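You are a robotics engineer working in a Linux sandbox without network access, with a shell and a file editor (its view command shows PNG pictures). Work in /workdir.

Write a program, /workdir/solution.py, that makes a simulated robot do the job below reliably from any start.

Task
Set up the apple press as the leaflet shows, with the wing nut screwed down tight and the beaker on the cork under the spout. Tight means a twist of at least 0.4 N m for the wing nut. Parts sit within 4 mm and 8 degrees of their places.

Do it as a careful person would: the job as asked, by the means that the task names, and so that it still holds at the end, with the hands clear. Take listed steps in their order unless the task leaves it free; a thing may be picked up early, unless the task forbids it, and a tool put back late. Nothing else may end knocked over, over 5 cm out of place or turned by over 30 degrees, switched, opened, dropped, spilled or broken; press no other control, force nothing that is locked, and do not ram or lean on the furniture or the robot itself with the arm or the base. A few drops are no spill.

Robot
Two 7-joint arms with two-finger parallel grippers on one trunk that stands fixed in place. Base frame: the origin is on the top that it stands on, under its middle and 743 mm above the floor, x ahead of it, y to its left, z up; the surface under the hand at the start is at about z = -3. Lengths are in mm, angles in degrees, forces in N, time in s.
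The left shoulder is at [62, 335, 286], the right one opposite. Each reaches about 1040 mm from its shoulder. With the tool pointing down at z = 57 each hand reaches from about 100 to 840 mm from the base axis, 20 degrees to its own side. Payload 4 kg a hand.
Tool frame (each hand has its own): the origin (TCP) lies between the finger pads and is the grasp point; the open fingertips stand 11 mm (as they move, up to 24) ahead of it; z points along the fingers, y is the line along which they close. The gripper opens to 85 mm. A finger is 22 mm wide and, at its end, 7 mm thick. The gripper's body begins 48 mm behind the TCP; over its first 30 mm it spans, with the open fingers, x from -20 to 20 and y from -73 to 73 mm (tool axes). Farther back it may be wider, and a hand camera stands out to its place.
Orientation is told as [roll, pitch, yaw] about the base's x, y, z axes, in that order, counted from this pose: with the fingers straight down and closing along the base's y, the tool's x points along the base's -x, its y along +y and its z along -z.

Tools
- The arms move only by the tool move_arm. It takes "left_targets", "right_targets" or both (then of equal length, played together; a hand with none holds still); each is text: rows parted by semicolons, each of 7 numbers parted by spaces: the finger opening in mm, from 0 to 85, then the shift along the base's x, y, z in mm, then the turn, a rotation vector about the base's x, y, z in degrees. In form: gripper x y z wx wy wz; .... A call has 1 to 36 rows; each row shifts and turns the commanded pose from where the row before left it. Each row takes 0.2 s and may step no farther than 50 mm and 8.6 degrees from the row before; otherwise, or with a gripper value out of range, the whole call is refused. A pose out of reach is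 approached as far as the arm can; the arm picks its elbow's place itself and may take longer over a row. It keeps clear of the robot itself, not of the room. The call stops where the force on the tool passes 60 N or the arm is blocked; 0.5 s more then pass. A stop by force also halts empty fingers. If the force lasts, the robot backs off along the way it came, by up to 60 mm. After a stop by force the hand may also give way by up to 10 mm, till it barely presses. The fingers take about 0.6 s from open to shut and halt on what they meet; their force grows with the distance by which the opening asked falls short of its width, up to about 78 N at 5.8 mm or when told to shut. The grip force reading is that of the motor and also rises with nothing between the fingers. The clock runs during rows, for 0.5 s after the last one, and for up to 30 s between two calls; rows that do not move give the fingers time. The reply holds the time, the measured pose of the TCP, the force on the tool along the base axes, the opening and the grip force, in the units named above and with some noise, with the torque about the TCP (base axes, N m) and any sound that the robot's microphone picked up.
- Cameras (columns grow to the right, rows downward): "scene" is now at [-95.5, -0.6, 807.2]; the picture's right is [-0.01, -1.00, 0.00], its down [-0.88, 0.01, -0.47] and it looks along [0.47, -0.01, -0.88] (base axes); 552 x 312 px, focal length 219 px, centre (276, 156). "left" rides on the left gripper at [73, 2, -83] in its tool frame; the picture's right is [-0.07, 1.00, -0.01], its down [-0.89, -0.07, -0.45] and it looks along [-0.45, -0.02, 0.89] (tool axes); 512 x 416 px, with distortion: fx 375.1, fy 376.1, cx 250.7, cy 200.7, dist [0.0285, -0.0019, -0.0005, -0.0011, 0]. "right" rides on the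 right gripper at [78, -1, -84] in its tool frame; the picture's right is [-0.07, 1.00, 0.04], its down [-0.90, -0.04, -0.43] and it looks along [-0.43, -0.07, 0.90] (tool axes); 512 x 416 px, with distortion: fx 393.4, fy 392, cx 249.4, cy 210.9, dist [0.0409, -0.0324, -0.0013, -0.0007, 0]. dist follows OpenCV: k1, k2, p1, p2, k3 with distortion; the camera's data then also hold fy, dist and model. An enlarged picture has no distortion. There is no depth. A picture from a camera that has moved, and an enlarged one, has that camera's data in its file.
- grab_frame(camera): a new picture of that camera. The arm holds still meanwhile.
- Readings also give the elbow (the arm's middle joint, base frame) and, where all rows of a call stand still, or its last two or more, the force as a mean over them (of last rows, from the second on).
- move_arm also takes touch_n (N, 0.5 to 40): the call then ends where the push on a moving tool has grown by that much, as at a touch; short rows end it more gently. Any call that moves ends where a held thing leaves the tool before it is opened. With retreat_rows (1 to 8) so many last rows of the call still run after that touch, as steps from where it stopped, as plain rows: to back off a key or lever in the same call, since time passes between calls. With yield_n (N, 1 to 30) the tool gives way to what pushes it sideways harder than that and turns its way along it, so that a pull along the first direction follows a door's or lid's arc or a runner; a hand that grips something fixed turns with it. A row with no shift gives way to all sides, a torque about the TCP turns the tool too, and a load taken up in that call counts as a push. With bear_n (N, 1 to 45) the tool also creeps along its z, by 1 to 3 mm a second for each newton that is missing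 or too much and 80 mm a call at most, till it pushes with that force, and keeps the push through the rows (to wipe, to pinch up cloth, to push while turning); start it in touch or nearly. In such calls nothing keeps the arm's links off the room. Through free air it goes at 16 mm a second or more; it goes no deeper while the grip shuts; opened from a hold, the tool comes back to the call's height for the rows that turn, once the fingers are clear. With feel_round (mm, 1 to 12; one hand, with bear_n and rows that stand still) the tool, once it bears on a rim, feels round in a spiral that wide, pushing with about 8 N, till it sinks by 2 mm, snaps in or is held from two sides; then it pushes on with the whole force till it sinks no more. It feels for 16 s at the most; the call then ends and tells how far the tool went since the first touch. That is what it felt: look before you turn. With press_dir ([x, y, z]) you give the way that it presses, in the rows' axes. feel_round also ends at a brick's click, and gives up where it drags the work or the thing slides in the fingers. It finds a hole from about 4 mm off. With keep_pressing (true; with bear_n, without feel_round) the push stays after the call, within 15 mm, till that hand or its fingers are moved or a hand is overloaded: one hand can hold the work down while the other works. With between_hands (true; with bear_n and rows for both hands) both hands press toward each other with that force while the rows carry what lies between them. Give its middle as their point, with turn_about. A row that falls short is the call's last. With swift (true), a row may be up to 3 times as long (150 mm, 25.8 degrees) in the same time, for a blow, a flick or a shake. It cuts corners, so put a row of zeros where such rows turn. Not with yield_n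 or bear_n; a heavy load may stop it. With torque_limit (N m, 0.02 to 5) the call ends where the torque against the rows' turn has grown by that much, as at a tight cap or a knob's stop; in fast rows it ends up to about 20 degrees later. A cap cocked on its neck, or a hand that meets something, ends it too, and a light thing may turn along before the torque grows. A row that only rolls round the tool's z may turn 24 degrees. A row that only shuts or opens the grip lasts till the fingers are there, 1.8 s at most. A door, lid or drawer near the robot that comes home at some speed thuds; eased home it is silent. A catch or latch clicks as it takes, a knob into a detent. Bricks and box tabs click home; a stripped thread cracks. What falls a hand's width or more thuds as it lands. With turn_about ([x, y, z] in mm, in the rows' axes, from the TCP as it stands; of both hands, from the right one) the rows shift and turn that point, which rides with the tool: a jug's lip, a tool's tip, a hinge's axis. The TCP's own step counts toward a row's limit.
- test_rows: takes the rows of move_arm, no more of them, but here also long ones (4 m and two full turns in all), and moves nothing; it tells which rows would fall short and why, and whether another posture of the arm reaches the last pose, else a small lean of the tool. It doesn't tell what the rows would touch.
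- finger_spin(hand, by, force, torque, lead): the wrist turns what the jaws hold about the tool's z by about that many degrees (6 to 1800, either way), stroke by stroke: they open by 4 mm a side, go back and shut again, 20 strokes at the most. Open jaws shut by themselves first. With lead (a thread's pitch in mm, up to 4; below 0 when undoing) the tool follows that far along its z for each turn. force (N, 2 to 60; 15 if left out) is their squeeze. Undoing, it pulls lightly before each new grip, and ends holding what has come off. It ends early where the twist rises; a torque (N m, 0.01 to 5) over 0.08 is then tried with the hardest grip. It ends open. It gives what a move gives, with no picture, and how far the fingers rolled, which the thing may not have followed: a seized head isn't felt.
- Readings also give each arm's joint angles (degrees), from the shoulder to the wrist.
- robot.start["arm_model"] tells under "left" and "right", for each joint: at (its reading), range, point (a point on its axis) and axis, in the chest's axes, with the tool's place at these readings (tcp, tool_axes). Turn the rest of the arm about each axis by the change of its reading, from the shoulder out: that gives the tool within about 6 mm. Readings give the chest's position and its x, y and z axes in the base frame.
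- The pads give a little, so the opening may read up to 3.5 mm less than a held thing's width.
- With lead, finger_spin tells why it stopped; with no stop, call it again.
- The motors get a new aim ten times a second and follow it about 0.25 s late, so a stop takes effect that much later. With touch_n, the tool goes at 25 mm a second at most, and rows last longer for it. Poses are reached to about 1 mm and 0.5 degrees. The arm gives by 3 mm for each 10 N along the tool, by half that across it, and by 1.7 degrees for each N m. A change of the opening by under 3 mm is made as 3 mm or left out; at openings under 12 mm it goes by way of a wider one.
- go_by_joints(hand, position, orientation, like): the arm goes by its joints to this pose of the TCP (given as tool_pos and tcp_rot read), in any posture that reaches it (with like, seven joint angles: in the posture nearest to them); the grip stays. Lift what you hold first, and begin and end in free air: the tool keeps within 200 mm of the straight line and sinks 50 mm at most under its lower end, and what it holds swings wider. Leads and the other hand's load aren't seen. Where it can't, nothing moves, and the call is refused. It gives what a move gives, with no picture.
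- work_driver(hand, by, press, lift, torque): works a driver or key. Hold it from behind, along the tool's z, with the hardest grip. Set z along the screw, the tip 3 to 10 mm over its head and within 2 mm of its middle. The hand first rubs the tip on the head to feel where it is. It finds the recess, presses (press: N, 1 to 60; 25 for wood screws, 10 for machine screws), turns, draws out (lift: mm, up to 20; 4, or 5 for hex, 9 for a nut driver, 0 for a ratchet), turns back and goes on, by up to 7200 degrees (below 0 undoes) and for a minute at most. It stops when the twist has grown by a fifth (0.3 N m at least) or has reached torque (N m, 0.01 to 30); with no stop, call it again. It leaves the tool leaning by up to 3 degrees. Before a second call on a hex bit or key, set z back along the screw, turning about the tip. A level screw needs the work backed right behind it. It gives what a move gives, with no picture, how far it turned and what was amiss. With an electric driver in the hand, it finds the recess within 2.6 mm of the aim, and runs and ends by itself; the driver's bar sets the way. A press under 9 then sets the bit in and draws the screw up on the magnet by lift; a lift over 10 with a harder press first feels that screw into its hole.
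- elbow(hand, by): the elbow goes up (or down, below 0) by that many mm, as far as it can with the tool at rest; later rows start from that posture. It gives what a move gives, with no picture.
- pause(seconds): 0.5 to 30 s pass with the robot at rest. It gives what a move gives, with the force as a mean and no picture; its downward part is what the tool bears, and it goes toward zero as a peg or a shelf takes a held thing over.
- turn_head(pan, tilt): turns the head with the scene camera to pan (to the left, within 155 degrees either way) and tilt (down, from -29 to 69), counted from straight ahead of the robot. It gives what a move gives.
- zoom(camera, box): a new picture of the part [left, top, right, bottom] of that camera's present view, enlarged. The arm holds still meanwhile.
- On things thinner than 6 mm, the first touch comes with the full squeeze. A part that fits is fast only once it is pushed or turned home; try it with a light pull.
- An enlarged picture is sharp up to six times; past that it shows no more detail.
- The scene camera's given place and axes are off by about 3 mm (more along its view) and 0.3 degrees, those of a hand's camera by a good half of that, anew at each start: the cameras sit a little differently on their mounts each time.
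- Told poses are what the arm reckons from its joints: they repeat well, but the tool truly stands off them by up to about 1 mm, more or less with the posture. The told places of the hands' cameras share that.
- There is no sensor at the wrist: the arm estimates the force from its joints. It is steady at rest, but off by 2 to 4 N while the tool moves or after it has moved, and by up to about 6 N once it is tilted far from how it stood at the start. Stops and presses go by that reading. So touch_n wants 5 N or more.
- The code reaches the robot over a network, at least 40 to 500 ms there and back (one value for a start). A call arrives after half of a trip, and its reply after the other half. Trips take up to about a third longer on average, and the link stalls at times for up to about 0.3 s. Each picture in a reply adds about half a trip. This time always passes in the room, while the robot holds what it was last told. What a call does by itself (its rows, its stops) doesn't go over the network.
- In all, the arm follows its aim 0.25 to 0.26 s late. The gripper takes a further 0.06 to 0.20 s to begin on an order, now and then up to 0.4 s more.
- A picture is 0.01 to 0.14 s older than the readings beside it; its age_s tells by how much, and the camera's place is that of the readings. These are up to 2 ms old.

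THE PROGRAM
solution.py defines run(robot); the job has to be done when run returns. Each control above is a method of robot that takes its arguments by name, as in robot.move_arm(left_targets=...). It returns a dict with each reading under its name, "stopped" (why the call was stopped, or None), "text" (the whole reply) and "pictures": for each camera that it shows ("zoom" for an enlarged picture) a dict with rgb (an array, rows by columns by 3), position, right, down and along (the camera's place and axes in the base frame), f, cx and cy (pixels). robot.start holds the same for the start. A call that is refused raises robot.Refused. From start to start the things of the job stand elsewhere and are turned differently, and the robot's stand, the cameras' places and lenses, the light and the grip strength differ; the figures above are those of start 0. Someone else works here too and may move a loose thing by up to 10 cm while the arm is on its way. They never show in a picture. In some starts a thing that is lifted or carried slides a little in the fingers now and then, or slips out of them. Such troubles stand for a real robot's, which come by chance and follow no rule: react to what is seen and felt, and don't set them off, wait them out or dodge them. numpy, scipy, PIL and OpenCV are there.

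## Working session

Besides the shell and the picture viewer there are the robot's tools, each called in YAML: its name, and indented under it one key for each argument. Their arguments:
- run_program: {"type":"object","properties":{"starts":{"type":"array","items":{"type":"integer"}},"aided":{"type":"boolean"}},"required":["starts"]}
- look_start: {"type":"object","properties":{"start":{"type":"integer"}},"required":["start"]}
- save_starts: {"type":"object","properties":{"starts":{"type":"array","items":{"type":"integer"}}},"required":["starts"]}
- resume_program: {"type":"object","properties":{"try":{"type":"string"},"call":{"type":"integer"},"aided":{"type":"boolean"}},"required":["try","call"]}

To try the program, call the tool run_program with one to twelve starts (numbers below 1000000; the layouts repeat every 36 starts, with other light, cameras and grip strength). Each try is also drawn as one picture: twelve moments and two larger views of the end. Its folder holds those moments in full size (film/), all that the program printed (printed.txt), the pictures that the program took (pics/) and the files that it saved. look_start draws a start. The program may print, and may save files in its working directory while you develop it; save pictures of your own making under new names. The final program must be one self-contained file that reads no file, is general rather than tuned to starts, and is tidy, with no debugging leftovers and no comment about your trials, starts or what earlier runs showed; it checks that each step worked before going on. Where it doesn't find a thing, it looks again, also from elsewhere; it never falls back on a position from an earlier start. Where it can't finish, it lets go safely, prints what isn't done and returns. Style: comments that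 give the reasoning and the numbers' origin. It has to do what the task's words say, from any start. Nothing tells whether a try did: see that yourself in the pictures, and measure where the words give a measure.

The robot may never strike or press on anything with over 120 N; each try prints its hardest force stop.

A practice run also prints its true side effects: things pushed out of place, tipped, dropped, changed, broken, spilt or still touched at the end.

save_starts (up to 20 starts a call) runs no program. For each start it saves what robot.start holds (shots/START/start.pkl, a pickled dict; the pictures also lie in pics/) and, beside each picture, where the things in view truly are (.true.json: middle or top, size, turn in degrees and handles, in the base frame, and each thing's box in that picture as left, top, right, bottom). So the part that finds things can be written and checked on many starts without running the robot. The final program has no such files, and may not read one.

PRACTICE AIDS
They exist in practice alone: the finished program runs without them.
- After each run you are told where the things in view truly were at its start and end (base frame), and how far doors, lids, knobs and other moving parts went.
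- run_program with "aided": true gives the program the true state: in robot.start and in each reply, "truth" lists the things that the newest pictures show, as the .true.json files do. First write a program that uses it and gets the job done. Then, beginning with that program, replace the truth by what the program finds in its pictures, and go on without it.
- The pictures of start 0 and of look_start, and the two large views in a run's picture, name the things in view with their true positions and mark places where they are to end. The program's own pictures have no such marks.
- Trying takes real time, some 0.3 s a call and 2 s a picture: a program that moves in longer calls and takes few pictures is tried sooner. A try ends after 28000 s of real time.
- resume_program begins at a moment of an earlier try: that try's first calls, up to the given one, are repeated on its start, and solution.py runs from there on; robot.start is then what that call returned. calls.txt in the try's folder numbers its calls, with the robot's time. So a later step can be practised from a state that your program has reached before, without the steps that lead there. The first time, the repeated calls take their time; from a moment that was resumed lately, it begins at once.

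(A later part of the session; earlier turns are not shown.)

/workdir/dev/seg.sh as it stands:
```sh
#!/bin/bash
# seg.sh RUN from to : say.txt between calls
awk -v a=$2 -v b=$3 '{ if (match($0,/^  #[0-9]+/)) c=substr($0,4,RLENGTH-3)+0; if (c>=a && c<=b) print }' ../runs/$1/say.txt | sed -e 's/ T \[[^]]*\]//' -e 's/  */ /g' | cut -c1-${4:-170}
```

```bash
cd /workdir/dev; python3 sm.py 032 | head -150; wc src/*
```

```text
start12 FAILED calls 2700 t 5730 grip 70 [] 
   96 !! FAULT tilted half-moon 59 
   99 fault. 
   155 !! FAULT tilted half-moon 125 
   158 fault. 
   267 !! FAULT tilted block 70 
   270 fault. 
   322 the block does not go down to its place. 
   382 the block does not go down to its place. 
   414 the block is not where it was. 
   462 the block does not go down to its place. 
   521 the block does not go down to its place. 
   578 the block does not go down to its place. 
   635 the block does not go down to its place. 
   733 the block does not go down to its place. ...46
start14 FAILED calls 311 t 1293 grip 60 [] 
   92 !! FAULT tilted half-moon 63 
   95 fault. 
   211 the half-moon is not where it was. 
   250 no half-moon was found within reach. 
   256 no half-moon was found within reach. 
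   262 no half-moon was found within reach. 
   268 no half-moon was found within reach. 
   274 no half-moon was found within reach. 
   280 no half-moon was found within reach. 
   286 no half-moon was found within reach. 
   292 no half-moon was found within reach. 
   298 no half-moon was found within reach. 
   304 no half-moon was found within reach. 
   310 no half-moon was found within reach. 
start15 DONE calls 594 t 1439 grip 48 ['tight z 219.9'] 
   135 !! FAULT tilted half-moon 68 
   138 fault. 
   181 !! FAULT tilted half-moon 64 
   184 fault. 
   241 !! FAULT tilted block 90 
   244 fault. 
   339 !! FAULT tilted block 84 
   342 fault. 
   407 !! FAULT tilted pressure plate 98 
   410 fault. 
   550 !! FAULT tilted beaker 48 
   553 fault. 
start16 FAILED calls 720 t 2028 grip 54 [] 
   69 the left arm cannot go that far. 
   73 the right arm cannot go that far. 
   125 the basket is not where it was. 
   167 the left arm cannot go that far. 
   171 the right arm cannot go that far. 
   213 !! FAULT tilted half-moon 108 
   216 fault. 
   278 !! FAULT tilted half-moon 111 
   281 fault. 
   337 the half-moon does not seem to sit right. 
   392 the right arm was stopped: stopped in row 7 (right hand): the held thing left the tool. 
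   466 !! FAULT tilted block 98 
   469 fault. 
   518 !! FAULT tilted block 99 ...28
start17 FAILED calls 92 t 211 grip 84 [] 
   75 the basket is not where it was. 
   91 no basket was found within reach. 
   91 no basket was found within reach. 
   91 no basket was found within reach. 
   91 no basket was found within reach. 
   91 no basket was found within reach. 
   91 no basket was found within reach. 
   91 no basket was found within reach. 
   91 no basket was found within reach. 
   91 no basket was found within reach. 
   91 no basket was found within reach. 
   91 no basket was found within reach. 
start18 DONE calls 582 t 1323 grip 51 ['tight z 220.0'] 
   90 !! FAULT tilted half-moon 84 
   93 fault. 
   151 !! FAULT tilted half-moon 145 
   154 fault. 
   228 !! FAULT tilted block 67 
   231 fault. 
   321 !! FAULT tilted block 126 
   324 fault. 
   395 !! FAULT tilted pressure plate 103 
   398 fault. 
   192    931   7362 src/10_geom.py
   186   1177   8798 src/20_shapes.py
   249   1565  12148 src/30_vision.py
   154   1090   8357 src/35_find.py
    83    528   4335 src/37_fallen.py
   109    772   6181 src/40_arm.py
   142    700   6354 src/45_motion.py
   264   1602  13449 src/50_plan.py
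   341   2514  19554 src/55_grasp.py
   241   1520  13289 src/60_eyes.py
   242   1429  12204 src/70_job.py
   232   1161  10318 src/80_run.py
  2435  14989 122349 total
```

```bash
cd /workdir/dev; cat src/80_run.py
```

```text
# --------------------------------------------------------------------------------------
# The job.
# --------------------------------------------------------------------------------------

# The nut slips over the spindle's tip to NUT_START, where its thread (M12) takes hold.
NUT_START, NUT_HOME, PITCH = 232, 220, 1.75
# The twist, in N m, that is aimed at: twice what is asked, as its reading is off by up to 0.2.
TIGHT = 0.9

# The leaflet's steps: a part and its seats (x, y, z, yaw) in the press's frame. Each height
# is the sum of the parts below, less 4 mm for each layer of notches.
LEAFLET = [("drain board", [(0, 0, TRAY_FLOOR, 0)]),
           ("basket", [(0, 0, 90, 0)]),
           ("half-moon", [(0, 0, 144, 0), (0, 0, 144, 180)]),
           ("block", [(24, 0, 164, 90), (-24, 0, 164, 90)]),
           ("block", [(0, 24, 180, 0), (0, -24, 180, 0)]),
           ("pressure plate", [(0, 0, 200, 0)]),
           ("wing nut", [(0, 0, NUT_START, 0)]),
           ("beaker", [(CORK_X, 0, CORK_TOP, 0)])]
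PATIENCE = 12   # setbacks at one step


class Job(Hands):
    tight = False

    def seat(self, x, y, z, yaw):
        return self.press.pose @ shift(*np.multiply((x, y, z), self.press.scale)) @ turn(z=yaw)

    def empty_seats(self):
        """The leaflet's steps that are still to do, each as a kind and its seats."""
        steps = [(kind, [self.seat(*place) for place in places]) for kind, places in LEAFLET]
        steps = [(kind, [seat for seat in seats
                         if not any(np.array_equal(seat, part.seat) for part in self.fitted)])
                 for kind, seats in steps]
        return [step for step in steps if step[1]]

    def accept(self, part, seats):
        """Counts a part as fitted if it sits in one of the seats; tells whether it does."""
        for seat in seats:
            if in_place(part, seat):
                part.seat = seat
                self.fitted.append(part)
        return part in self.fitted

    def fetch(self, kind, seats):
        """Picks up a part of this kind so that it can go to one of the seats; returns the arm."""
        plans = [self.pair] * (kind == "basket" and self.setbacks < PATIENCE / 2) + [self.choose]
        for plan, _ in itertools.product(plans, range(3)):
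            parts = sorted((part for part in self.loose if part.kind == kind),
                           key=lambda part: norm((part.centre - self.press.pose[:3, 3])[:2]))
            # A part that lies amiss on the press comes first, as it is in the others' way.
            parts = [part for part in parts if part.foot[2] > self.table + 50] or parts
            for part in parts:
                lines = plan(part, seats)
                if lines:
                    return self.take(part, lines)
            for part in parts:
                lines, places = self.passing(part, seats) if tilt_of(part.pose) > 45 else ([], None)
                if lines:
                    arm = self.hand_over(self.take(part, lines), places)
                    if places is seats:
                        return arm
                    self.loose.append(self.set_down(arm))
                    break
                # Out of a corner, a part is first brought to a free spot.
                lines, spot = self.relay(part, seats, plan)
                if lines:
                    self.loose.append(self.put(self.take(part, lines), [spot], fitting=False))
                    break
        raise Trouble(f"no {kind} was found within reach")

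    def fit_part(self, kind, seats):
        self.search([kind], 12)
        for part in self.loose:
            if part.kind == kind and self.accept(part, seats):   # it fell into its place
                return self.loose.remove(part)
        arm = self.fetch(kind, seats)
        wanted = self.put(arm, seats, fitting=True)
        part = self.inspect([self.look(arm, around(wanted, 15))], wanted)
        if not (part and self.accept(part, seats)):
            self.gone.append(wanted)
            raise Trouble(f"the {kind} does not seem to sit right")

    def recheck(self):
        """Whatever went wrong may have knocked the uppermost half-moons or blocks aside."""
        covered = [thing for part in self.fitted for thing in self.under(part.at(part.seat))]
        parts = [part for part in self.fitted if part not in covered and part.kind not in THREADED]
        if parts:
            points = np.vstack([around(part, 15) for part in parts])
            views = self.views_round(points.mean(axis=0), points, 270, (25, 40))
            for part in parts if views else ():
                seen = self.inspect(views, part)
                if seen and in_place(seen, part.seat):
                    part.pose = seen.pose
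                else:
                    self.fitted.remove(part)
                    self.gone.append(part)

    def twist(self, arm, start):
        """Turns the gripped nut by half a turn, or till it is tight; tells whether it is."""
        def turned(angle):
            return stepped(start, -PITCH * angle / 360 * UP, -angle * UP)

        angle = 0
        while arm.move(turned(90 + angle / 2), turned(180), torque_limit=TIGHT / 2):
            # A stop lets the twist off, so it is taken up again in small steps and read at rest.
            angle = wrap(yaw_of(turned(90)) - yaw_of(arm.aim)) + 90
            for _ in range(10):
                angle = min(angle + 3, 180)
                arm.move(turned(angle))
                if arm.read("wrist_torque")[2] > TIGHT:
                    return True
                if angle == 180:
                    return False
        return False

    def tighten(self, nut):
        """Screws the nut down in half turns; between them the fingers go back over the wings."""
        line = self.screwing(nut)
        if self.setbacks:
            self.approach(line)
            self.find_wings(line.arm, nut)
            line = self.screwing(nut)
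        arm, grasp, home = line.arm, line.grasp, self.seat(0, 0, NUT_HOME, 0)[2, 3]
        self.approach(line)
        self.reach_for(nut, line)
        start = arm.aim
        # It takes 14 strokes, and more where the pads slip on the hub till they meet the wings.
        for _ in range(24):
            arm.grip(0)
            tight = self.twist(arm, start)
            sunk = np.clip(nut.pose[2, 3] - home, 0, PITCH / 2)
            nut.pose = stepped(nut.pose, -sunk * UP, step_between(start, arm.aim)[1])
            start = stepped(start, -sunk * UP)
            arm.grip(grasp.wide)
            if tight:
                break
            # The wings end 19 mm above the fingertips.
            arm.move(*(stepped(start, 25 * UP, -angle * UP) for angle in (180, 90, 0)))
            if arm.move(start, pace=5, touch_n=TOUCH):
                raise Trouble("the fingers met a wing of the nut")
        arm.back_out()
        self.find_wings(arm, nut)
        if not tight or nut.pose[2, 3] > home + 4:
            raise Trouble("the wing nut has not come down tight")
        self.tight = True

    def recover(self):
        """After a setback: both hands back in free air, and empty."""
        for arm in self.arms:
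            if arm.held and len(arm.team) > 1:   # the hand that still has the basket keeps it
                basket = arm.held.at(arm.pose @ arm.held.pose)
                (other, keeper), arm.team = sorted(arm.team, key=lambda each: each.width), [arm]
                keeper.held = basket.at(inverse(keeper.pose) @ basket.pose)
                self.let_go(other)
            arm.team = [arm]
        for arm in self.arms:
            if arm.held:
                arm.grip(0)
                if arm.width < 2:
                    self.gone.append(arm.held.at(arm.pose @ arm.held.pose))
                    arm.held = None
            if not arm.held and not arm.opening:
                arm.grip(arm.grasp.wide)
            arm.back_out()
        for arm in self.arms:
            if arm.held:   # it may not lie as it is thought to, so it is looked for anew
                self.gone.append(self.set_down(arm))

    def advance(self):
        """Does the next step of the leaflet."""
        if self.setbacks:
            self.recheck()
        nut = next((part for part in self.fitted if part.kind == "wing nut"), None)
        if nut and not self.tight:
            self.tighten(nut)
        else:
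            self.fit_part(*self.empty_seats()[0])

    def persist(self, step, *arguments):
        for self.setbacks in range(PATIENCE):
            try:
                self.recover()
                return step(*arguments)
            except Trouble as trouble:
                print(f"Trying again, as {trouble}.")
        raise Trouble("a step failed too often")

    def assemble(self):
        for _ in range(2 * sum(KIT.values())):   # a part may have to be fitted again
            if self.empty_seats():
                self.persist(self.advance)

    def work(self):
        for arm in self.arms:
            self.persist(self.calibrate, arm)
        self.persist(self.get_bearings)
        self.persist(self.search, KIT, 5)
        self.assemble()

    def stand_back(self):
        """Ends with empty hands, clear of the press."""
        with contextlib.suppress(Trouble):
            self.recover()
        for arm in self.arms:
            with contextlib.suppress(Trouble):
                if arm.held:   # with no free spot in reach, it is lowered on to what is below
                    depth = arm.held.at(arm.pose @ arm.held.pose).foot[2] - self.table
                    arm.move(stepped(arm.aim, -depth * UP), pace=5, touch_n=TOUCH)
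                    self.let_go(arm)
                if self.press:
                    self.make_way(arm, self.press.balls)

    def report(self):
        fitted = collections.Counter(part.kind for part in self.fitted)
        left = [f"{count} x {kind} not in place"
                for kind, count in (collections.Counter(KIT) - fitted).items()]
        left += [] if self.tight else ["the wing nut is not tight"]
        print(f"Not done: {'; '.join(left)}." if left else "The press is set up.")


def run(robot):
    job = Job(robot)
    try:
        job.work()
    except Trouble as trouble:
        print(f"Giving up, as {trouble}.")
    finally:
        job.stand_back()
        job.report()
```

```bash
cd /workdir/dev; cat src/70_job.py
```

```text
# --------------------------------------------------------------------------------------
# Taking a part up and putting it down.
# --------------------------------------------------------------------------------------


class Hands(Eyes):
    def forget(self, part, why):
        if part in self.loose:
            self.loose.remove(part)
            self.gone.append(part)
        raise Trouble(why)

    def locate(self, arm, part, views, reach):
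        """Adds a view of a loose part and corrects its pose; two views also give its height."""
        screens = [thing for thing in self.things if thing is not part]
        height = 2 if self.other(arm).held else 0.7
        views.append(self.look(arm, around(part, 8 + 2 * reach)))
        seen, result = settle(views[-1:], part, screens, reach, height)
        if result.support < 0.5 or result.share < 0.15:
            self.forget(part, f"the {part.kind} is not where it was")
        if part.kind in ("block", "wing nut") and not self.last_seen([part.kind]):
            # From afar, these two look the same upside down.
            over = centred(part, seen.pose @ turn(*OVER), seen.centre)
            if settle(views[-1:], over, screens, 1, height)[1].support > result.support:
                self.forget(part, f"the {part.kind} may lie upside down")
        part.pose = settle(views, seen, screens, 1, height)[0].pose if views[1:] else seen.pose

    def reach_for(self, part, line):
        """Sets the fingers round a part. It may be moved till the last, so the hand looks twice."""
        arm, grasp, hover, views = line.arm, line.grasp, line.poses[0], []
        on_part = min((twin @ grasp.pose for twin in twins(part.kind, np.eye(4))),
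                      key=lambda each: norm(step_between(part.pose @ each, hover)[1]))
        arm.grasp, arm.way_out = grasp, [hover]
        arm.grip(grasp.wide)
        self.locate(arm, part, views, 6)
        pose = part.pose @ on_part
        if self.hand_gap(arm.hand(pose, grasp.wide), part) < -1:
            raise Trouble(f"there is no room for the fingers beside the {part.kind}")
        near = pose @ shift(z=-8) if self.other(arm).held else stepped(pose, 5 * UP)
        if arm.move(between(pose, hover, 0.7), near, pace=5, touch_n=TOUCH):
            self.forget(part, f"the hand met something on its way to the {part.kind}")
        self.locate(arm, part, views, 2)
        pose = part.pose @ on_part
        if part.kind == "basket":
            # Only 16 mm of its wall stand above the pulp, so the finger feels for the pulp.
            arm.grip(grasp.width + 8)
            pose = stepped(pose, -5 * UP)
        if arm.move(pose, pace=2, touch_n=TOUCH - 2):
            arm.move(stepped(arm.aim, 1.5 * UP))
        arm.grip(grasp.width + RELEASE)

    def seize(self, part, lines):
        """Closes one hand, or both, on a part."""
        arm, grasp = lines[0][:2]
        for line in lines:
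            self.reach_for(part, line)
        arm.team = [line.arm for line in lines]
        arm.grip(0)
        # The basket's wall lies aslant between the pads, which makes its width less sure.
        slack = 6 if part.kind == "basket" else 3
        if any(abs(each.width - grasp.width) > slack for each in arm.team):
            arm.grip(grasp.wide)
            self.forget(part, f"the fingers missed the {part.kind}")
        arm.held = part.at(grasp.hold)

    def take(self, part, lines):
        """Picks a part up, with one hand or with both; returns the arm that leads."""
        arm, _, poses = lines[0][:3]
        self.approach(lines[0])
        for line in lines[1:]:
            self.travel(line.arm, line.postures[0])
        self.seize(part, lines)
        self.loose.remove(part)
        for each in arm.team:
            each.way_out = [stepped(each.aim, step_between(poses[2], poses[4])[0])]
        arm.move(stepped(arm.aim, 12 * UP), *arm.way_out, pace=12)
        for each in arm.team:
            each.way_out = []
        return arm

    def hand_over(self, giver, seats):
        """Passes the held part to the other hand, which takes it the right way up."""
        taker = self.other(giver)
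        for _ in range(4):
            lines = self.meeting(giver, giver.held, giver.grasp, seats)
            with contextlib.suppress(NoWay):
                if lines:
                    self.approach(lines[0])
                    self.check_hold(giver)
                    self.travel(taker, lines[1].postures[0])
                    self.seize(giver.held.at(giver.pose @ giver.held.pose), lines[1:])
                    taker.way_out = []
                    self.let_go(giver)
                    return taker
        raise NoWay(f"the hands cannot meet to pass the {giver.held.kind}")

    def check_hold(self, arm, view=None):
        """Measures how the part sits in the fingers, where it may have slid or turned."""
        held = arm.held
        view = view or self.look(arm, around(held.at(arm.pose @ held.pose), 20))
        spread = (2, 1, 2, 4, 3, 4) if held.kind == "basket" else (2, 0.4, 2, 0.5, 3, 0.5)
        result = fit([view], [(gripped(held), self.things)], spread)
        if result.support < 0.65:
            wider = fit([view], [(gripped(held), self.things)], 3 * np.array(spread))
            result = wider if wider.support > result.support + 0.05 else result
        arm.held = held.at(inverse(view.tool) @ gripped(held)(result.x, view).pose)
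        if result.support < 0.45:
            raise Trouble(f"the {held.kind} has shifted in the fingers")

    def bring(self, arm, seats):
        """Carries the held part to above one of the seats, and returns that seat."""
        self.check_hold(arm)
        if len(arm.team) > 1:
            seat = shift(*seats[0][:3, 3]) @ turn(z=yaw_of(arm.aim @ arm.held.pose))
            arm.move(self.place_line(arm.held, seat)[0], pace=12)
            self.check_hold(arm)
            return seat
        for _ in range(4):
            planned = arm.held
            # The hold is known to about 2 mm, so the hand may seem to graze by that much.
            line = self.placing(arm, planned, arm.grasp, seats, 0.004, 2)
            with contextlib.suppress(NoWay):
                if line:
                    self.approach(line)
                    self.check_hold(arm)
                    if apart(planned, arm.held) < 6:
                        return line.poses[2] @ planned.pose
        raise NoWay(f"the {arm.held.kind} cannot be put there as it is held")

    def under(self, part):
        """The fitted parts that carry a part in this seat."""
        return [thing for thing in self.fitted if thing.seat[2, 3] < part.pose[2, 3] - 6
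                and thing.at(thing.seat).gap_to(part) < 1]

    def line_up(self, arm, seat):
        """The seat, shifted as far as the parts that carry it are, seen beside the held part.

        One picture of both is free of the errors of the arm and of the camera's place.
        """
        part = arm.held.at(seat)
        below = self.under(part)
        view = self.look(arm, np.vstack([around(thing, 12) for thing in [part, *below]]))
        self.check_hold(arm, view)
        offsets = []
        for thing in below:
            screens = [arm.held.at(view.tool @ arm.held.pose),
                       *(other for other in self.things if other is not thing)]
            seen, result = settle([view], thing, screens, 1.2, 0.5)
            seen = seen if result.support > 0.6 and result.share > 0.2 else thing
            offsets.append(apply(inverse(seat) @ seen.pose @ inverse(thing.seat), seat[:3, 3]))
        x, y, _ = np.mean(offsets, axis=0)
        # A block's notches fix it only lengthwise.
        return seat @ shift(x, y * (part.kind != "block"))

    def lower(self, arm, seat, slack, offsets=()):
        """Lowers the held part till it bears; if that is too early, tries a little to the side."""
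        for x, y in [(0, 0), *offsets]:
            pose = seat @ shift(x, y) @ inverse(arm.held.pose)
            height = arm.aim[2, 3] - pose[2, 3]
            arm.move(stepped(pose, height * UP), stepped(pose, -4 * UP), pace=3, touch_n=TOUCH)
            if arm.pose[2, 3] - pose[2, 3] < slack:
                return
            arm.move(stepped(arm.aim, 5 * UP))
            self.check_hold(arm)
        raise Trouble(f"the {arm.held.kind} does not go down to its place")

    def put(self, arm, seats, fitting):
        """Puts the held part on one of the seats and lets go; returns it as it should lie."""
        seat, kind = self.bring(arm, seats), arm.held.kind
        hover, near, pose, *_ = self.place_line(arm.held, seat)
        arm.way_out = [hover]
        arm.move(hover)
        if not fitting:
            self.lower(arm, seat, 8)
        elif kind == "beaker":
            # It has 7 mm under the spout, and goes in with half of that under its foot.
            arm.way_out = [near, hover]
            if arm.move(near, stepped(pose, 3 * UP), pace=4, touch_n=TOUCH):
                raise Trouble("the beaker met something on its way under the spout")
            self.lower(arm, seat, 4)
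        elif kind in THREADED:
            # The basket is caught 11 mm too high if it stands on the drain board's hub.
            self.lower(arm, seat, 7, ring(2, 5) + ring(4, 6))
        else:
            # The basket's rim is 16 mm above a half-moon's seat; notches are 4 mm deep.
            arm.move(stepped(pose, (12 if kind == "block" else 24) * UP), pace=5, touch_n=TOUCH)
            offsets = ([(x, 0) for x in (1.5, -1.5, 3, -3)] if kind == "block"
                       else [(0, -1.5), (1.5, -1), (-1.5, -1), (0, 1.5), (0, -3)])
            self.lower(arm, self.line_up(arm, seat), 2.5 if kind == "block" else 4, offsets)
        part = arm.held.at(seat)
        self.let_go(arm)
        return part

    def set_down(self, arm):
        """Puts the held part on a free spot, upright if the hold allows it, and returns it."""
        for face, spot in itertools.product(faces(arm.held), self.free_spots(8)):
            pitch = 45 if arm.held.at(face).has_heading else 360
            seats = [spot @ turn(z=yaw) @ face for yaw in range(0, 360, pitch)]
            if self.placing(arm, arm.held, arm.grasp, seats, slack=2):
                with contextlib.suppress(NoWay):
                    return self.put(arm, seats, fitting=False)
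        raise Trouble(f"there is no place to put the {arm.held.kind} down")

    def let_go(self, arm):
        arm.held = None
        arm.grip(max(arm.width, arm.grasp.width) + RELEASE)
        team, arm.team = arm.team, [arm]
        for each in team:
            each.way_out = [self.free_air(each.aim, -each.aim[:3, 2], 89)]
        for each in team:
            each.back_out()

    def inspect(self, views, part):
        """How a part lies that should lie so, or None if it is not to be seen there."""
        screens = [thing for thing in self.things if thing is not part]
        spin = 2 if part.has_heading else 1e-3
        result = fit(views, [(floating(part), screens)], (2, 2, 1.5, 1.5, 1.5, spin))
        return floating(part)(result.x, None) if result.support > 0.5 else None

    def find_wings(self, arm, nut):
        """Measures how high the nut sits on the spindle, and where its wings point."""
        view, screens = self.look(arm, around(nut, 35)), [self.press]
        found = [settle([view], nut.at(nut.pose @ turn(z=yaw)), screens, 3, 4)
                 for yaw in range(0, 180, 12)]
        nut.pose = max(found, key=lambda each: each[1].support)[0].pose


def in_place(part, seat):
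    """Within the task's 4 mm and 8 degrees, with a margin for the camera's error."""
    move, spin = part.centre - part.at(seat).centre, step_between(seat, part.pose)[1]
    if part.kind in THREADED:   # the spindle centres these better than the camera can tell
        move[:2] /= 2
    angle = norm(spin) if part.kind in ("half-moon", "block") else tilt_of(part.pose)
    if part.kind == "block":
        angle = np.hypot(tilt_of(part.pose), wrap(yaw_of(part.pose) - yaw_of(seat), 180))
    return norm(move) < 3.3 and angle < 5


def ring(radius, count):
    return [radius * turn(z=yaw)[:2, 0] for yaw in np.arange(count) * 360 / count]
```

```bash
cd /workdir/dev; cat src/60_eyes.py
```

```text
# --------------------------------------------------------------------------------------
# Looking: where the press, the parts and the room's fixtures are.
# --------------------------------------------------------------------------------------

KIT = {"drain board": 1, "basket": 1, "half-moon": 2, "block": 4, "pressure plate": 1,
       "wing nut": 1, "beaker": 1}


class Eyes(Planner):
    def __init__(self, robot):
        readings = dict(robot.start)
        super().__init__([Arm(robot, readings, side) for side in ("left", "right")])
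        self.robot = robot
        self.head, self.head_error = View("scene", readings["pictures"]["scene"]), np.zeros(3)
        self.gone = []   # parts, at the places where they then were not

    def look(self, arm=None, points=None):
        """A picture round the points, by that arm's camera or else by the head's."""
        lens = copy.copy(arm.lens if arm else self.head)
        if arm:
            lens.pose = arm.pose @ arm.mount
        box = np.r_[0, 0, lens.size]
        if points is not None:
            pixels = lens.project(points)
            low = np.clip(pixels.min(axis=0), 0, lens.size - 40)
            box = np.r_[low, np.clip(pixels.max(axis=0), low + 40, lens.size)]
        picture = self.robot.zoom(camera=lens.camera, box=box.tolist())["pictures"]["zoom"]
        if not arm:
            balls = np.vstack([self.posts, *(each.body for each in self.arms)])
            return View("scene", picture, self.head_error, balls, [TRUNK])
        balls = np.vstack([self.posts, *(each.body[:LINKS] for each in self.arms)])
        view = View(arm.side, picture, arm.pose[:3, :3] @ arm.camera_error, balls)
        # The arm settles a little after a reply, so the picture tells best where the tool was.
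        view.tool, view.width = View(arm.side, picture).pose @ inverse(arm.mount), arm.width
        other = self.other(arm)
        view.hands = [gripper(round(arm.width)).at(view.tool), other.hand(other.pose, other.width)]
        return view

    def calibrate(self, arm):
        """The open fingers give the camera's distance from them, the nearly shut ones its aim."""
        views = []
        for opening in (30, MAX_OPENING):
            arm.grip(opening)
            box = Box((-15, -opening / 2 - 13, -30), (15, opening / 2 + 13, fingertip(opening) + 5))
            views.append(self.look(arm, apply(arm.pose, box.corners)))
            views[-1].hands = []
        error, result = fit_pads(views)
        if result.support > 0.6:
            arm.camera_error += error

    def face(self, arm, target, distance, slants, bearings):
        """Brings a hand's camera to look at the target, from one of these directions."""
        lines, screens = [], [TRUNK, self.press] if target[2] < 50 else []
        for slant, bearing in itertools.product(slants, bearings):
            # The target comes 6 degrees above the picture's middle, clear of the fingers.
            eye = (shift(*target) @ turn(z=bearing) @ turn(y=slant) @ shift(z=distance)
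                   @ DOWN @ turn(z=-90) @ turn(x=-6))
            sight = target[None], eye[:3, 3]
            if not any([balls_hide(self.posts, *sight), *(each.hides(*sight) for each in screens)]):
                lines.append([eye @ inverse(arm.mount)] * 2)
        line = self.cheapest(arm, None, lines, self.courses(arm, lines), lambda index: 1, 0.01)
        return bool(line) and self.try_approach(line)

    def handiest(self, target):
        """The arms, first the one that has the target at an easy distance and room to move."""
        return sorted(self.arms, key=lambda arm: (self.cramped(arm),
                                                  abs(norm(target - arm.chain.foot) - 480)))

    def survey(self):
        """The bench in four enlarged pictures by the head's camera, which overlap."""
        points = bench_map(self.press, 20, 80)
        rows, columns = np.array(points.shape[:2]) // 2 + 3
        return [self.look(None, points[::a][:rows, ::b][:, :columns].reshape(-1, 3))
                for a, b in itertools.product((1, -1), repeat=2)]

    def get_bearings(self):
        """Finds the press, with it the bench, and then what stands and lies on the bench."""
        for arm in (None, *self.arms):
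            wide = self.look(arm)
            tray = find_tray(wide)
            if tray is not None:
                close = self.look(arm, tray + Box((-160, -160, -80), (160, 160, 80)).corners)
                self.press, result = fit_press(close, wide, tray)
                if result.support > 0.45:
                    break
        else:
            for arm in self.arms:   # upward is the one way that is surely free
                arm.move(stepped(arm.aim, 30 * UP, (0, 0, self.random.uniform(-20, 20))))
            raise Trouble("the press was not found")
        self.leaflet, views = find_leaflet(wide, self.press), self.survey()
        self.measure_press()
        if not arm:
            # Where the head's camera sees the press now tells how far that camera is off.
            self.head_error[:2] = -fit([close], [(upright(self.press), ())], (5, 5, 1e-3, 1)).x[:2]
            for view in views:
                view.pose[:3, 3] = self.head.eye + self.head_error
        self.find_leaflet(wide)
        self.note(views, KIT, 0.4, [])

    def views_round(self, target, points, distance, slants):
        """Pictures of the points by the hands, from three sides if there is room."""
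        views, bearings = [], np.arange(0, 360, 15)
        for arm in self.handiest(target):
            while len(views) < 3 and self.face(arm, target, distance, slants, bearings):
                views.append(self.look(arm, points))
                x, y, _ = views[-1].eye - target
                bearings = bearings[np.abs(wrap(bearings - np.degrees(np.arctan2(y, x)))) > 85]
        return views

    def measure_press(self):
        """Views from three sides give the press's size and height, which one view confounds."""
        press, target = self.press, apply(self.press.frame, (15, 0, 110))
        views = self.views_round(target, around(press, 12), 340, [28])

        def place(x, view):
            # It grows about the tray, whose place is the best known.
            pose = stepped(press.pose, x[:3] - UP * TRAY_RIM * x[4] / 100, (0, 0, x[3]))
            return press.at(pose, press.scale * (1 + x[4] / 100))

        result = fit(views, [(place, ())], (8, 8, 8, 2, 3), (5, 5, 6, 1, 1.5))
        result = fit(views, [(place, ())], (8, 8, 8, 2, 3), (1.5, 1.5, 2, 0.5, 0.7), result.x)
        if len(views) < 2 or result.support < 0.5:
            raise Trouble("the press could not be measured")
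        self.press = press = place(result.x, None)
        # If it stands nearer to the cameras than they made out, it is as much smaller.
        first, second = self.handiest(target)
        higher = self.feel_cork(first) or self.feel_cork(second) or 0
        self.press = press.at(stepped(press.pose, higher * UP),
                              press.scale * (1 - higher / (views[0].eye[2] - self.table)))

    def feel_cork(self, arm):
        """How much higher the fingertips meet the cork than expected, if they can get there."""
        spot = shift(*apply(self.press.frame, (CORK_X + 18, 0, CORK_TOP)))
        poses = [spot @ turn(z=yaw) @ pinch(PAD_HALF, 0, 0, 0, 15) for yaw in range(0, 360, 30)]
        lines = [[hover, stepped(pose, 12 * UP), hover]
                 for pose in poses for hover in [self.free_air(pose, UP, 89)]]

        def gap_of(index):
            return (self.hand_gap(arm.hand(lines[index][1], 15)) - 6) / 4

        line = self.cheapest(arm, None, lines, self.courses(arm, lines), gap_of, 0.01)
        if not (line and self.try_approach(line)):
            return None
        hover, near, _ = line.poses
        arm.grip(15)
        arm.way_out = [hover]
        arm.move(near, pace=5, touch_n=TOUCH)
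        arm.move(stepped(near, -22 * UP), pace=1.5, touch_n=TOUCH)
        higher = arm.pose[2, 3] - near[2, 3] + 12
        arm.back_out()
        if abs(higher) > 8:
            raise Trouble("the cork is not where it was seen")
        return higher

    def find_leaflet(self, view):
        """Where the arms hide it from the head, a hand looks along the back of the bench."""
        self.leaflet = find_leaflet(view, self.press) or find_leaflet(self.look(), self.press)
        for x, distance in ((350, 600), (250, 700), (-300, 600), (450, 520)):
            target = apply(self.press.pose, (x, 230, 90))
            for arm in self.handiest(target):
                if not self.leaflet and self.face(arm, target, distance, (35, 50),
                                                  yaw_of(self.press.pose) - np.arange(45, 136, 15)):
                    self.leaflet = find_leaflet(self.look(arm), self.press)
                    break

    def missing(self):
        """The kinds of which not all parts are accounted for."""
        known = [part.kind for part in self.loose + self.fitted]
        return [kind for kind, count in KIT.items() if known.count(kind) < count]

    def last_seen(self, kinds):
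        return [part.centre for part in self.gone if part.kind in kinds]

    def examine(self, kind, target, reach):
        """Looks from several sides for a part within reach of the target, or straight below it."""
        part, things = Thing(kind, np.eye(4), self.press.scale), self.things
        plane = grid((-reach, reach + 1), (-reach, reach + 1), 4).reshape(-1, 3)
        heights = np.arange(self.table - 2, max(target[2], self.table) + 50, 4)
        centres = plane[norm(plane) <= reach, None] + [[*target[:2], z] for z in heights]
        # Its middle is in the open, and not much higher than what it lies on or against.
        clear = np.min([centres[..., 2] - self.table,
                        *(thing.distance(centres) for thing in things)], axis=0)
        above = heights - np.maximum.accumulate(np.where(clear < 3, heights, -np.inf), axis=1)
        centres = centres[(clear > 6) & (above < 48)]
        if not len(centres):
            return
        points = (centres[:, None] + Box((-45, -45, -10), (45, 45, 10)).corners).reshape(-1, 3)
        views = self.views_round(centres.mean(axis=0), points, 250 + reach, (25, 40))
        # A part looks much the same all over a cell of 80 mm.
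        cells = np.round((centres - centres.mean(axis=0)) / 80)
        groups = [centres[(cells == cell).all(axis=1)] for cell in np.unique(cells, axis=0)]
        found = [recognise(views, part, group, things) for group in groups if views]
        sure, part = max(found, key=lambda each: each[0], default=(0, None))
        if sure > 0.58:
            self.loose.append(at_rest(part, self.table))

    def note(self, views, kinds, least, examined):
        """Adds the missing parts that the views show. One that was lost may lie on any face."""
        samples = [Thing(kind, np.eye(4), self.press.scale)
                   for kind in self.missing() if kind in kinds]
        samples = [sample.at(face) for sample in samples
                   for face in faces(sample)[:None if self.last_seen([sample.kind]) else 1]]
        for part in find_parts(views, self.press, samples, self.things, least):
            if part.kind not in self.missing():
                continue
            if not self.last_seen([part.kind]):
                self.loose.append(part)
            elif all(norm(part.foot - place) > 15 for place in examined):
                examined.append(part.foot)
                self.examine(part.kind, part.foot, 28)

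    def search(self, kinds, rounds):
        """Looks for missing parts with the head, and with a hand where least has been seen."""
        points = bench_map(self.press, 40, 60).reshape(-1, 3) + 10 * UP
        free = np.min([thing.distance(points) for thing in self.things], axis=0) > 15
        last, examined = self.last_seen(kinds)[-1:], []
        chance = free * sum(np.exp(-(norm((points - place)[:, :2]) / reach) ** 2) / reach
                            for place, reach in zip([self.press.centre, *last], (400, 130)))
        # On or against other things, a part shows only on a close look.
        close_looks = dict(zip((2, 6), [*last, self.press.centre + 100 * UP] * len(last)))
        for k in range(rounds):
            if k in close_looks:
                for kind in set(kinds) & set(self.missing()):
                    self.examine(kind, close_looks[k], 120)
            if not set(kinds) & set(self.missing()):
                return
            views = [] if k % 3 else self.survey()
            if k:
                near = cdist(points, points) < 110
                best = np.argmax(chance * (near @ chance))
                for arm in self.handiest(points[best]):
                    if self.face(arm, points[best], 420, (12, 30), range(0, 360, 30)):
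                        views.append(self.look(arm))
                        break
                chance[near[best]] *= 0.4
            for view in views:
                chance[view.sees(points, self.things)] *= 0.3 if view.camera != "scene" else 0.7
            # A doubtful find is worth a closer look once nothing better turns up.
            self.note(views, kinds, max(0.4 - 0.1 * len(last) - 0.02 * k, 0.22), examined)
```

```bash
cd /workdir/dev; ./seg.sh 032_start12 225 470 200 | head -120
```

```text
 #226 t527 mo l [ 229.8 -105.6 333.4] F [ 1.4 -0.1 -1.1] w 20.4 68.6 
 #227 t533 mo l [ 229.9 -105.4 209.9] F [-0.1 0.5 0. ] w 20.4 68.9 
 pic 71 left line_up
>hold x [-0. 0.1 0.2 -0. -1. 0.1] sup 0.93 sh 0.87 err [ 0.2 -0.2 -1. ] yaw -0 tilt 0/1
>lineup [ 1.3 -0. ] x [ 0.8 -0.2 0. -0.2] sup 0.89 sh 0.79
 #229 t536 mo l [ 228.3 -105. 198.3] F [0.5 0.3 1.4] w 20.4 68.3 stopped in row 7 (left hand): touch
>short 0.1
 #230 t537 mo l [ 228.3 -105. 198.2] F [0.6 0.1 1.1] w 25.2 0.0 
 #231 t540 mo l [ 210.7 -105.2 302.3] F [-0.5 0. -1.3] w 25.2 0.0 
 pic 72 left fit_part
>inspect x [-0.2 -0.7 -0.5 0.1 -0.3 -0. ] sup 0.89 sh 1.00 err [ 1. -0.6 -0.7] yaw -0 tilt 0/0 | seat err [ 1.2 0.1 -0.2] yaw -0 tilt 0/0
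@ 232 ==== block
>search [] [('wi', 142, 269), ('bl', 283, 315), ('bl', 175, -352), ('pr', 414, -415), ('be', 427, -65), ('bl', 284, -554)]
 #233 t545 go l [392.9 178.1 406.7] F [ 0.3 -1.5 -0.9] w 25.2 0.0 
 #234 t550 go l [ 216.2 -293.2 112.6] F [0. 0.8 0.2] w 25.2 0.1 
>take block [ 175.9 -352.1 8.2] left g1.0 c1.7 w20.4 lean 25
 #235 t551 mo l [ 216.6 -293.1 112.5] F [0.1 0.6 0.1] w 42.2 0.1 
 pic 73 left locate
>locate x [ 0.1 0.3 0.1 -0.2] sup 0.70 sh 1.00 err [-1. 0.2 0.1] yaw 0 tilt 0/0
 #237 t556 mo l [ 194.2 -328.7 35.5] F [-0.5 1.6 -0.2] w 42.2 0.0 
 pic 74 left locate
>locate x [0. 0. 0.1 0. ] sup 0.95 sh 1.00 err [-0.7 0.3 0.3] yaw 0 tilt 0/0
 #239 t558 mo l [ 194.4 -328.4 30.9] F [ 0.7 -0.2 0.7] w 42.2 0.1 
 #240 t559 mo l [ 194.6 -328.5 30.9] F [ 0.8 -0.3 0.7] w 25.2 0.0 
 #241 t561 mo l [ 194.5 -328.5 30.9] F [ 0.5 -0.1 0.9] w 20.7 68.6 
 #242 t564 mo l [ 242.2 -328.5 136. ] F [-0.2 -0.3 -0.3] w 20.4 68.9 
 pic 75 left check_hold
>hold x [-0.1 -0. 0.2 0. -0.2 -0.1] sup 0.99 sh 0.74 err [ 0.2 0.1 -0. ] yaw 0 tilt 0/0
 #244 t566 go l [ 266.4 -300.4 280.2] F [-0.8 -0.7 -2.3] w 20.4 68.6 
 #245 t570 go l [288.1 -55.2 334. ] F [ 0.5 -2.1 -0.9] w 20.4 68.7 
 pic 76 left check_hold
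>hold x [-0. 0. -0.1 -0. 0.6 0. ] sup 0.95 sh 0.74 err [-0.3 0.3 0.3] yaw -0 tilt 0/0
 #247 t572 mo l [287.8 -55.3 333.9] F [-0.7 -1.4 -1.1] w 20.4 68.7 
 #248 t577 mo l [287.9 -55.5 210.4] F [ 0.3 -1.2 1.1] w 20.4 68.8 
 pic 77 left line_up
>hold x [-0.3 0.3 0.5 0. -0.9 -0.1] sup 0.92 sh 0.87 err [ 0.9 0.1 -0.5] yaw 0 tilt 0/1
>lineup [-0.8 0. ] x [ 0.7 1. 0.1 -0. ] sup 0.85 sh 0.22
 #250 t580 mo l [287.2 -55.9 199.2] F [-0.3 -0.4 0.7] w 20.4 68.4 stopped in row 7 (left hand): touch
>short -0.0
 #251 t582 mo l [287.2 -55.9 199.2] F [-0.1 -0.6 0. ] w 25.2 0.0 
 #252 t584 mo l [325.9 -54.5 280.7] F [-1. -2.8 -0.6] w 25.2 0.1 
 pic 78 left fit_part
>inspect x [-1. -0.1 0. 0. 0.3 -0.4] sup 0.91 sh 1.00 err [-0.5 -0. -0.2] yaw -1 tilt 0/0 | seat err [ 0.5 0.1 -0.2] yaw -0 tilt 0/0
@ 253 ==== block
>search [] [('wi', 142, 269), ('bl', 283, 315), ('pr', 414, -415), ('be', 427, -65), ('bl', 284, -554)]
 #254 t588 go l [430.8 313.5 424. ] F [ 1. -1.5 -0.8] w 25.2 0.1 
 #255 t590 go l [181.9 625.1 415.1] F [-0.3 -0.5 -0.8] w 25.2 0.0 
 #256 t594 go r [ 494.9 -256.9 285.7] F [-0.2 -3.3 -0.4] w 58.8 0.2 
 #257 t597 go r [250.8 115.2 288.2] F [ 1.9 -3.9 0.3] w 58.8 0.0 
 #258 t603 go r [264.3 282.3 118.8] F [-0.4 -1.7 2.6] w 58.8 0.1 
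>take block [283.2 315.4 8.2] right g0.0 c0.8 w20.4 lean 8
 #259 t604 mo r [264.2 282.2 118.7] F [-0.4 -1.7 2.6] w 42.9 0.0 
 pic 79 right locate
>locate x [-0. 0. 0.1 -0.1] sup 0.67 sh 1.00 err [1. 0.4 0.3] yaw -0 tilt 0/0
 #261 t609 mo r [274.6 296. 34.9] F [-0.5 0.6 1.6] w 42.9 0.1 
 pic 80 right locate
>locate x [ 0.2 0.1 0.1 -0. ] sup 0.90 sh 1.00 err [0.8 0.2 0.2] yaw -0 tilt 0/0
 #263 t611 mo r [274.5 295.9 30. ] F [ 0.2 -1.8 1.9] w 42.9 0.1 
 #264 t612 mo r [274.5 295.8 29.8] F [ 0.3 -1.7 2. ] w 25.5 0.0 
 #265 t614 mo r [274.5 295.7 29.8] F [ 0.4 -1.7 2.3] w 20.4 68.5 
 #266 t616 mo r [274.1 295.7 135.6] F [-0.1 -1.3 -1.5] w 20.4 68.7 
 #267 t620 mo r [273.7 296.2 146.3] F [-1.3 -4.4 3.7] w 20.4 69.1 
!! FAULT tilted block 70
 #268 t622 mo r [273.7 296. 145.9] F [ 0.6 -3.4 4.4] w 85.1 0.0 
 #269 t623 mo r [273.6 296. 145.8] F [ 0.6 -3.5 4.4] w 0.0 53.7 
 #270 t626 mo r [274.1 295.9 135.7] F [ 1.7 -0.5 2.5] w 0.0 54.2 
!! Trying again, as fault.
 #271 t628 mo r [274.5 295.7 135.2] F [ 1.8 -0.5 2.5] w 42.5 0.1 
@ 271 == recheck
 #272 t632 go r [ 505.8 -193.5 440.5] F [ 0.6 0.8 -0.4] w 42.5 0.2 
 #273 t635 go r [ 203.3 -602.1 385.9] F [ 1.6 -0.4 1.4] w 42.5 0.0 
 #274 t638 go l [430.9 284.3 458.8] F [ 1.4 0.6 -0.1] w 25.2 0.1 
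 #275 t640 go l [ 195.2 -121. 337. ] F [1.3 0.4 0.3] w 25.2 0.1 
 pic 81 left views_round
 #277 t645 go l [ 271.9 -100.5 350.1] F [-0.7 0.5 -0.9] w 25.2 0.0 
 pic 82 left views_round
 #279 t649 go l [313.2 -40.8 337.7] F [-1.2 -1.6 -0.3] w 25.2 0.2 
 pic 83 left views_round
>inspect x [-1.2 0.3 0.6 -0.3 0.2 -0.1] sup 0.78 sh 1.00 | seat 
>inspect x [-0. -1. -0.2 0. 0. 0.1] sup 0.80 sh 1.00 | seat 
>recheck 6
@ 280 ==== block
 pic 84 scene survey
 pic 85 scene survey
 pic 86 scene survey
 pic 87 scene survey
 #285 t663 go l [207. 563.9 327.7] F [ 0. -1.1 -0.1] w 25.2 0.2 
 #286 t666 go r [ 491.6 -223.7 432. ] F [0.8 0.5 1.1] w 42.5 0.1 
 #287 t669 go r [236.2 255.7 185.1] F [-1.4 -1.2 3.2] w 42.5 0.0 
 pic 88 right views_round
 #289 t683 go r [323.1 299.4 201.3] F [ 0.3 -2.8 0.4] w 42.5 0.0 
 pic 89 right views_round
 #291 t686 go r [ 411.1 -345.7 494.9] F [ 0.7 -0.9 0.3] w 42.5 0.1 
 #292 t690 go l [290.7 351.2 209.6] F [ 0.4 1. -1.5] w 25.2 0.1 
 pic 90 left views_round
>examine block [288.2 321.5 -2. ] 28 [0.7] [(array([290.7, 323.6, 8.2]), '')]
>search [] [('wi', 142, 269), ('pr', 414, -415), ('be', 427, -65), ('bl', 284, -554), ('bl', 290, 323)]
 #294 t710 go r [ 296.7 -590.3 119.6] F [ 2.5 -1.6 0.5] w 42.5 0.1 
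>take block [ 284.3 -554.3 8.2] right g0.0 c2.3 w20.4 lean 8
 #295 t711 mo r [ 296.7 -590.3 119.5] F [ 2.5 -1.6 0.5] w 42.5 0.0 
 pic 91 right locate
>locate x [ 0.8 -7.1 0. -0.9] sup 0.93 sh 1.00 
 #297 t716 mo r [ 293.4 -586.1 35.1] F [ 0.6 -1.6 3.2] w 42.5 0.1 
 pic 92 right locate
>locate x [-0.1 0.2 -0. 0. ] sup 0.92 sh 1.00 
 #299 t717 mo r [ 293.9 -586.2 30.2] F [-0.5 -1.1 3.3] w 42.5 0.1 
 #300 t719 mo r [ 293.9 -586.3 30.3] F [-0.2 -2.2 3.2] w 25.5 0.0 
 #301 t721 mo r [ 293. -585.9 30.4] F [ 0.7 -4.3 2.4] w 20.7 69.0 
 #302 t724 mo r [ 292.3 -586. 135.6] F [ 0.6 -2.8 0.5] w 20.7 68.4 
 pic 93 right check_hold
>hold x [ 0.5 -0.1 0.8 0. -1.2 -0.3] sup 0.86 sh 1.00 
 #304 t730 go r [ 279.5 -106.5 334.1] F [ 0.9 -2.7 -0.4] w 20.4 68.6 
 pic 94 right check_hold
>hold x [ 0.2 -0.1 -0.4 -0. 1. 0.1] sup 0.89 sh 0.78 
 #306 t731 mo r [ 280.2 -106.5 334. ] F [ 0.5 -1.9 0.3] w 20.4 69.3 
 #307 t736 mo r [ 279.7 -106.2 226.1] F [ 1.1 -1.6 3.1] w 20.4 68.6 
 pic 95 right line_up
>hold x [-0.4 0.2 -0.3 -0. 1.8 0.1] sup 0.93 sh 0.69 
>lineup [24.5 -0. ] x [ 0.2 0.9 0.1 -0.2] sup 0.92 sh 0.73
 #309 t740 mo r [ 280.1 -129.4 220.2] F [ 0.1 -1.6 3. ] w 20.4 68.6 stopped in row 13 (right hand): touch
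```

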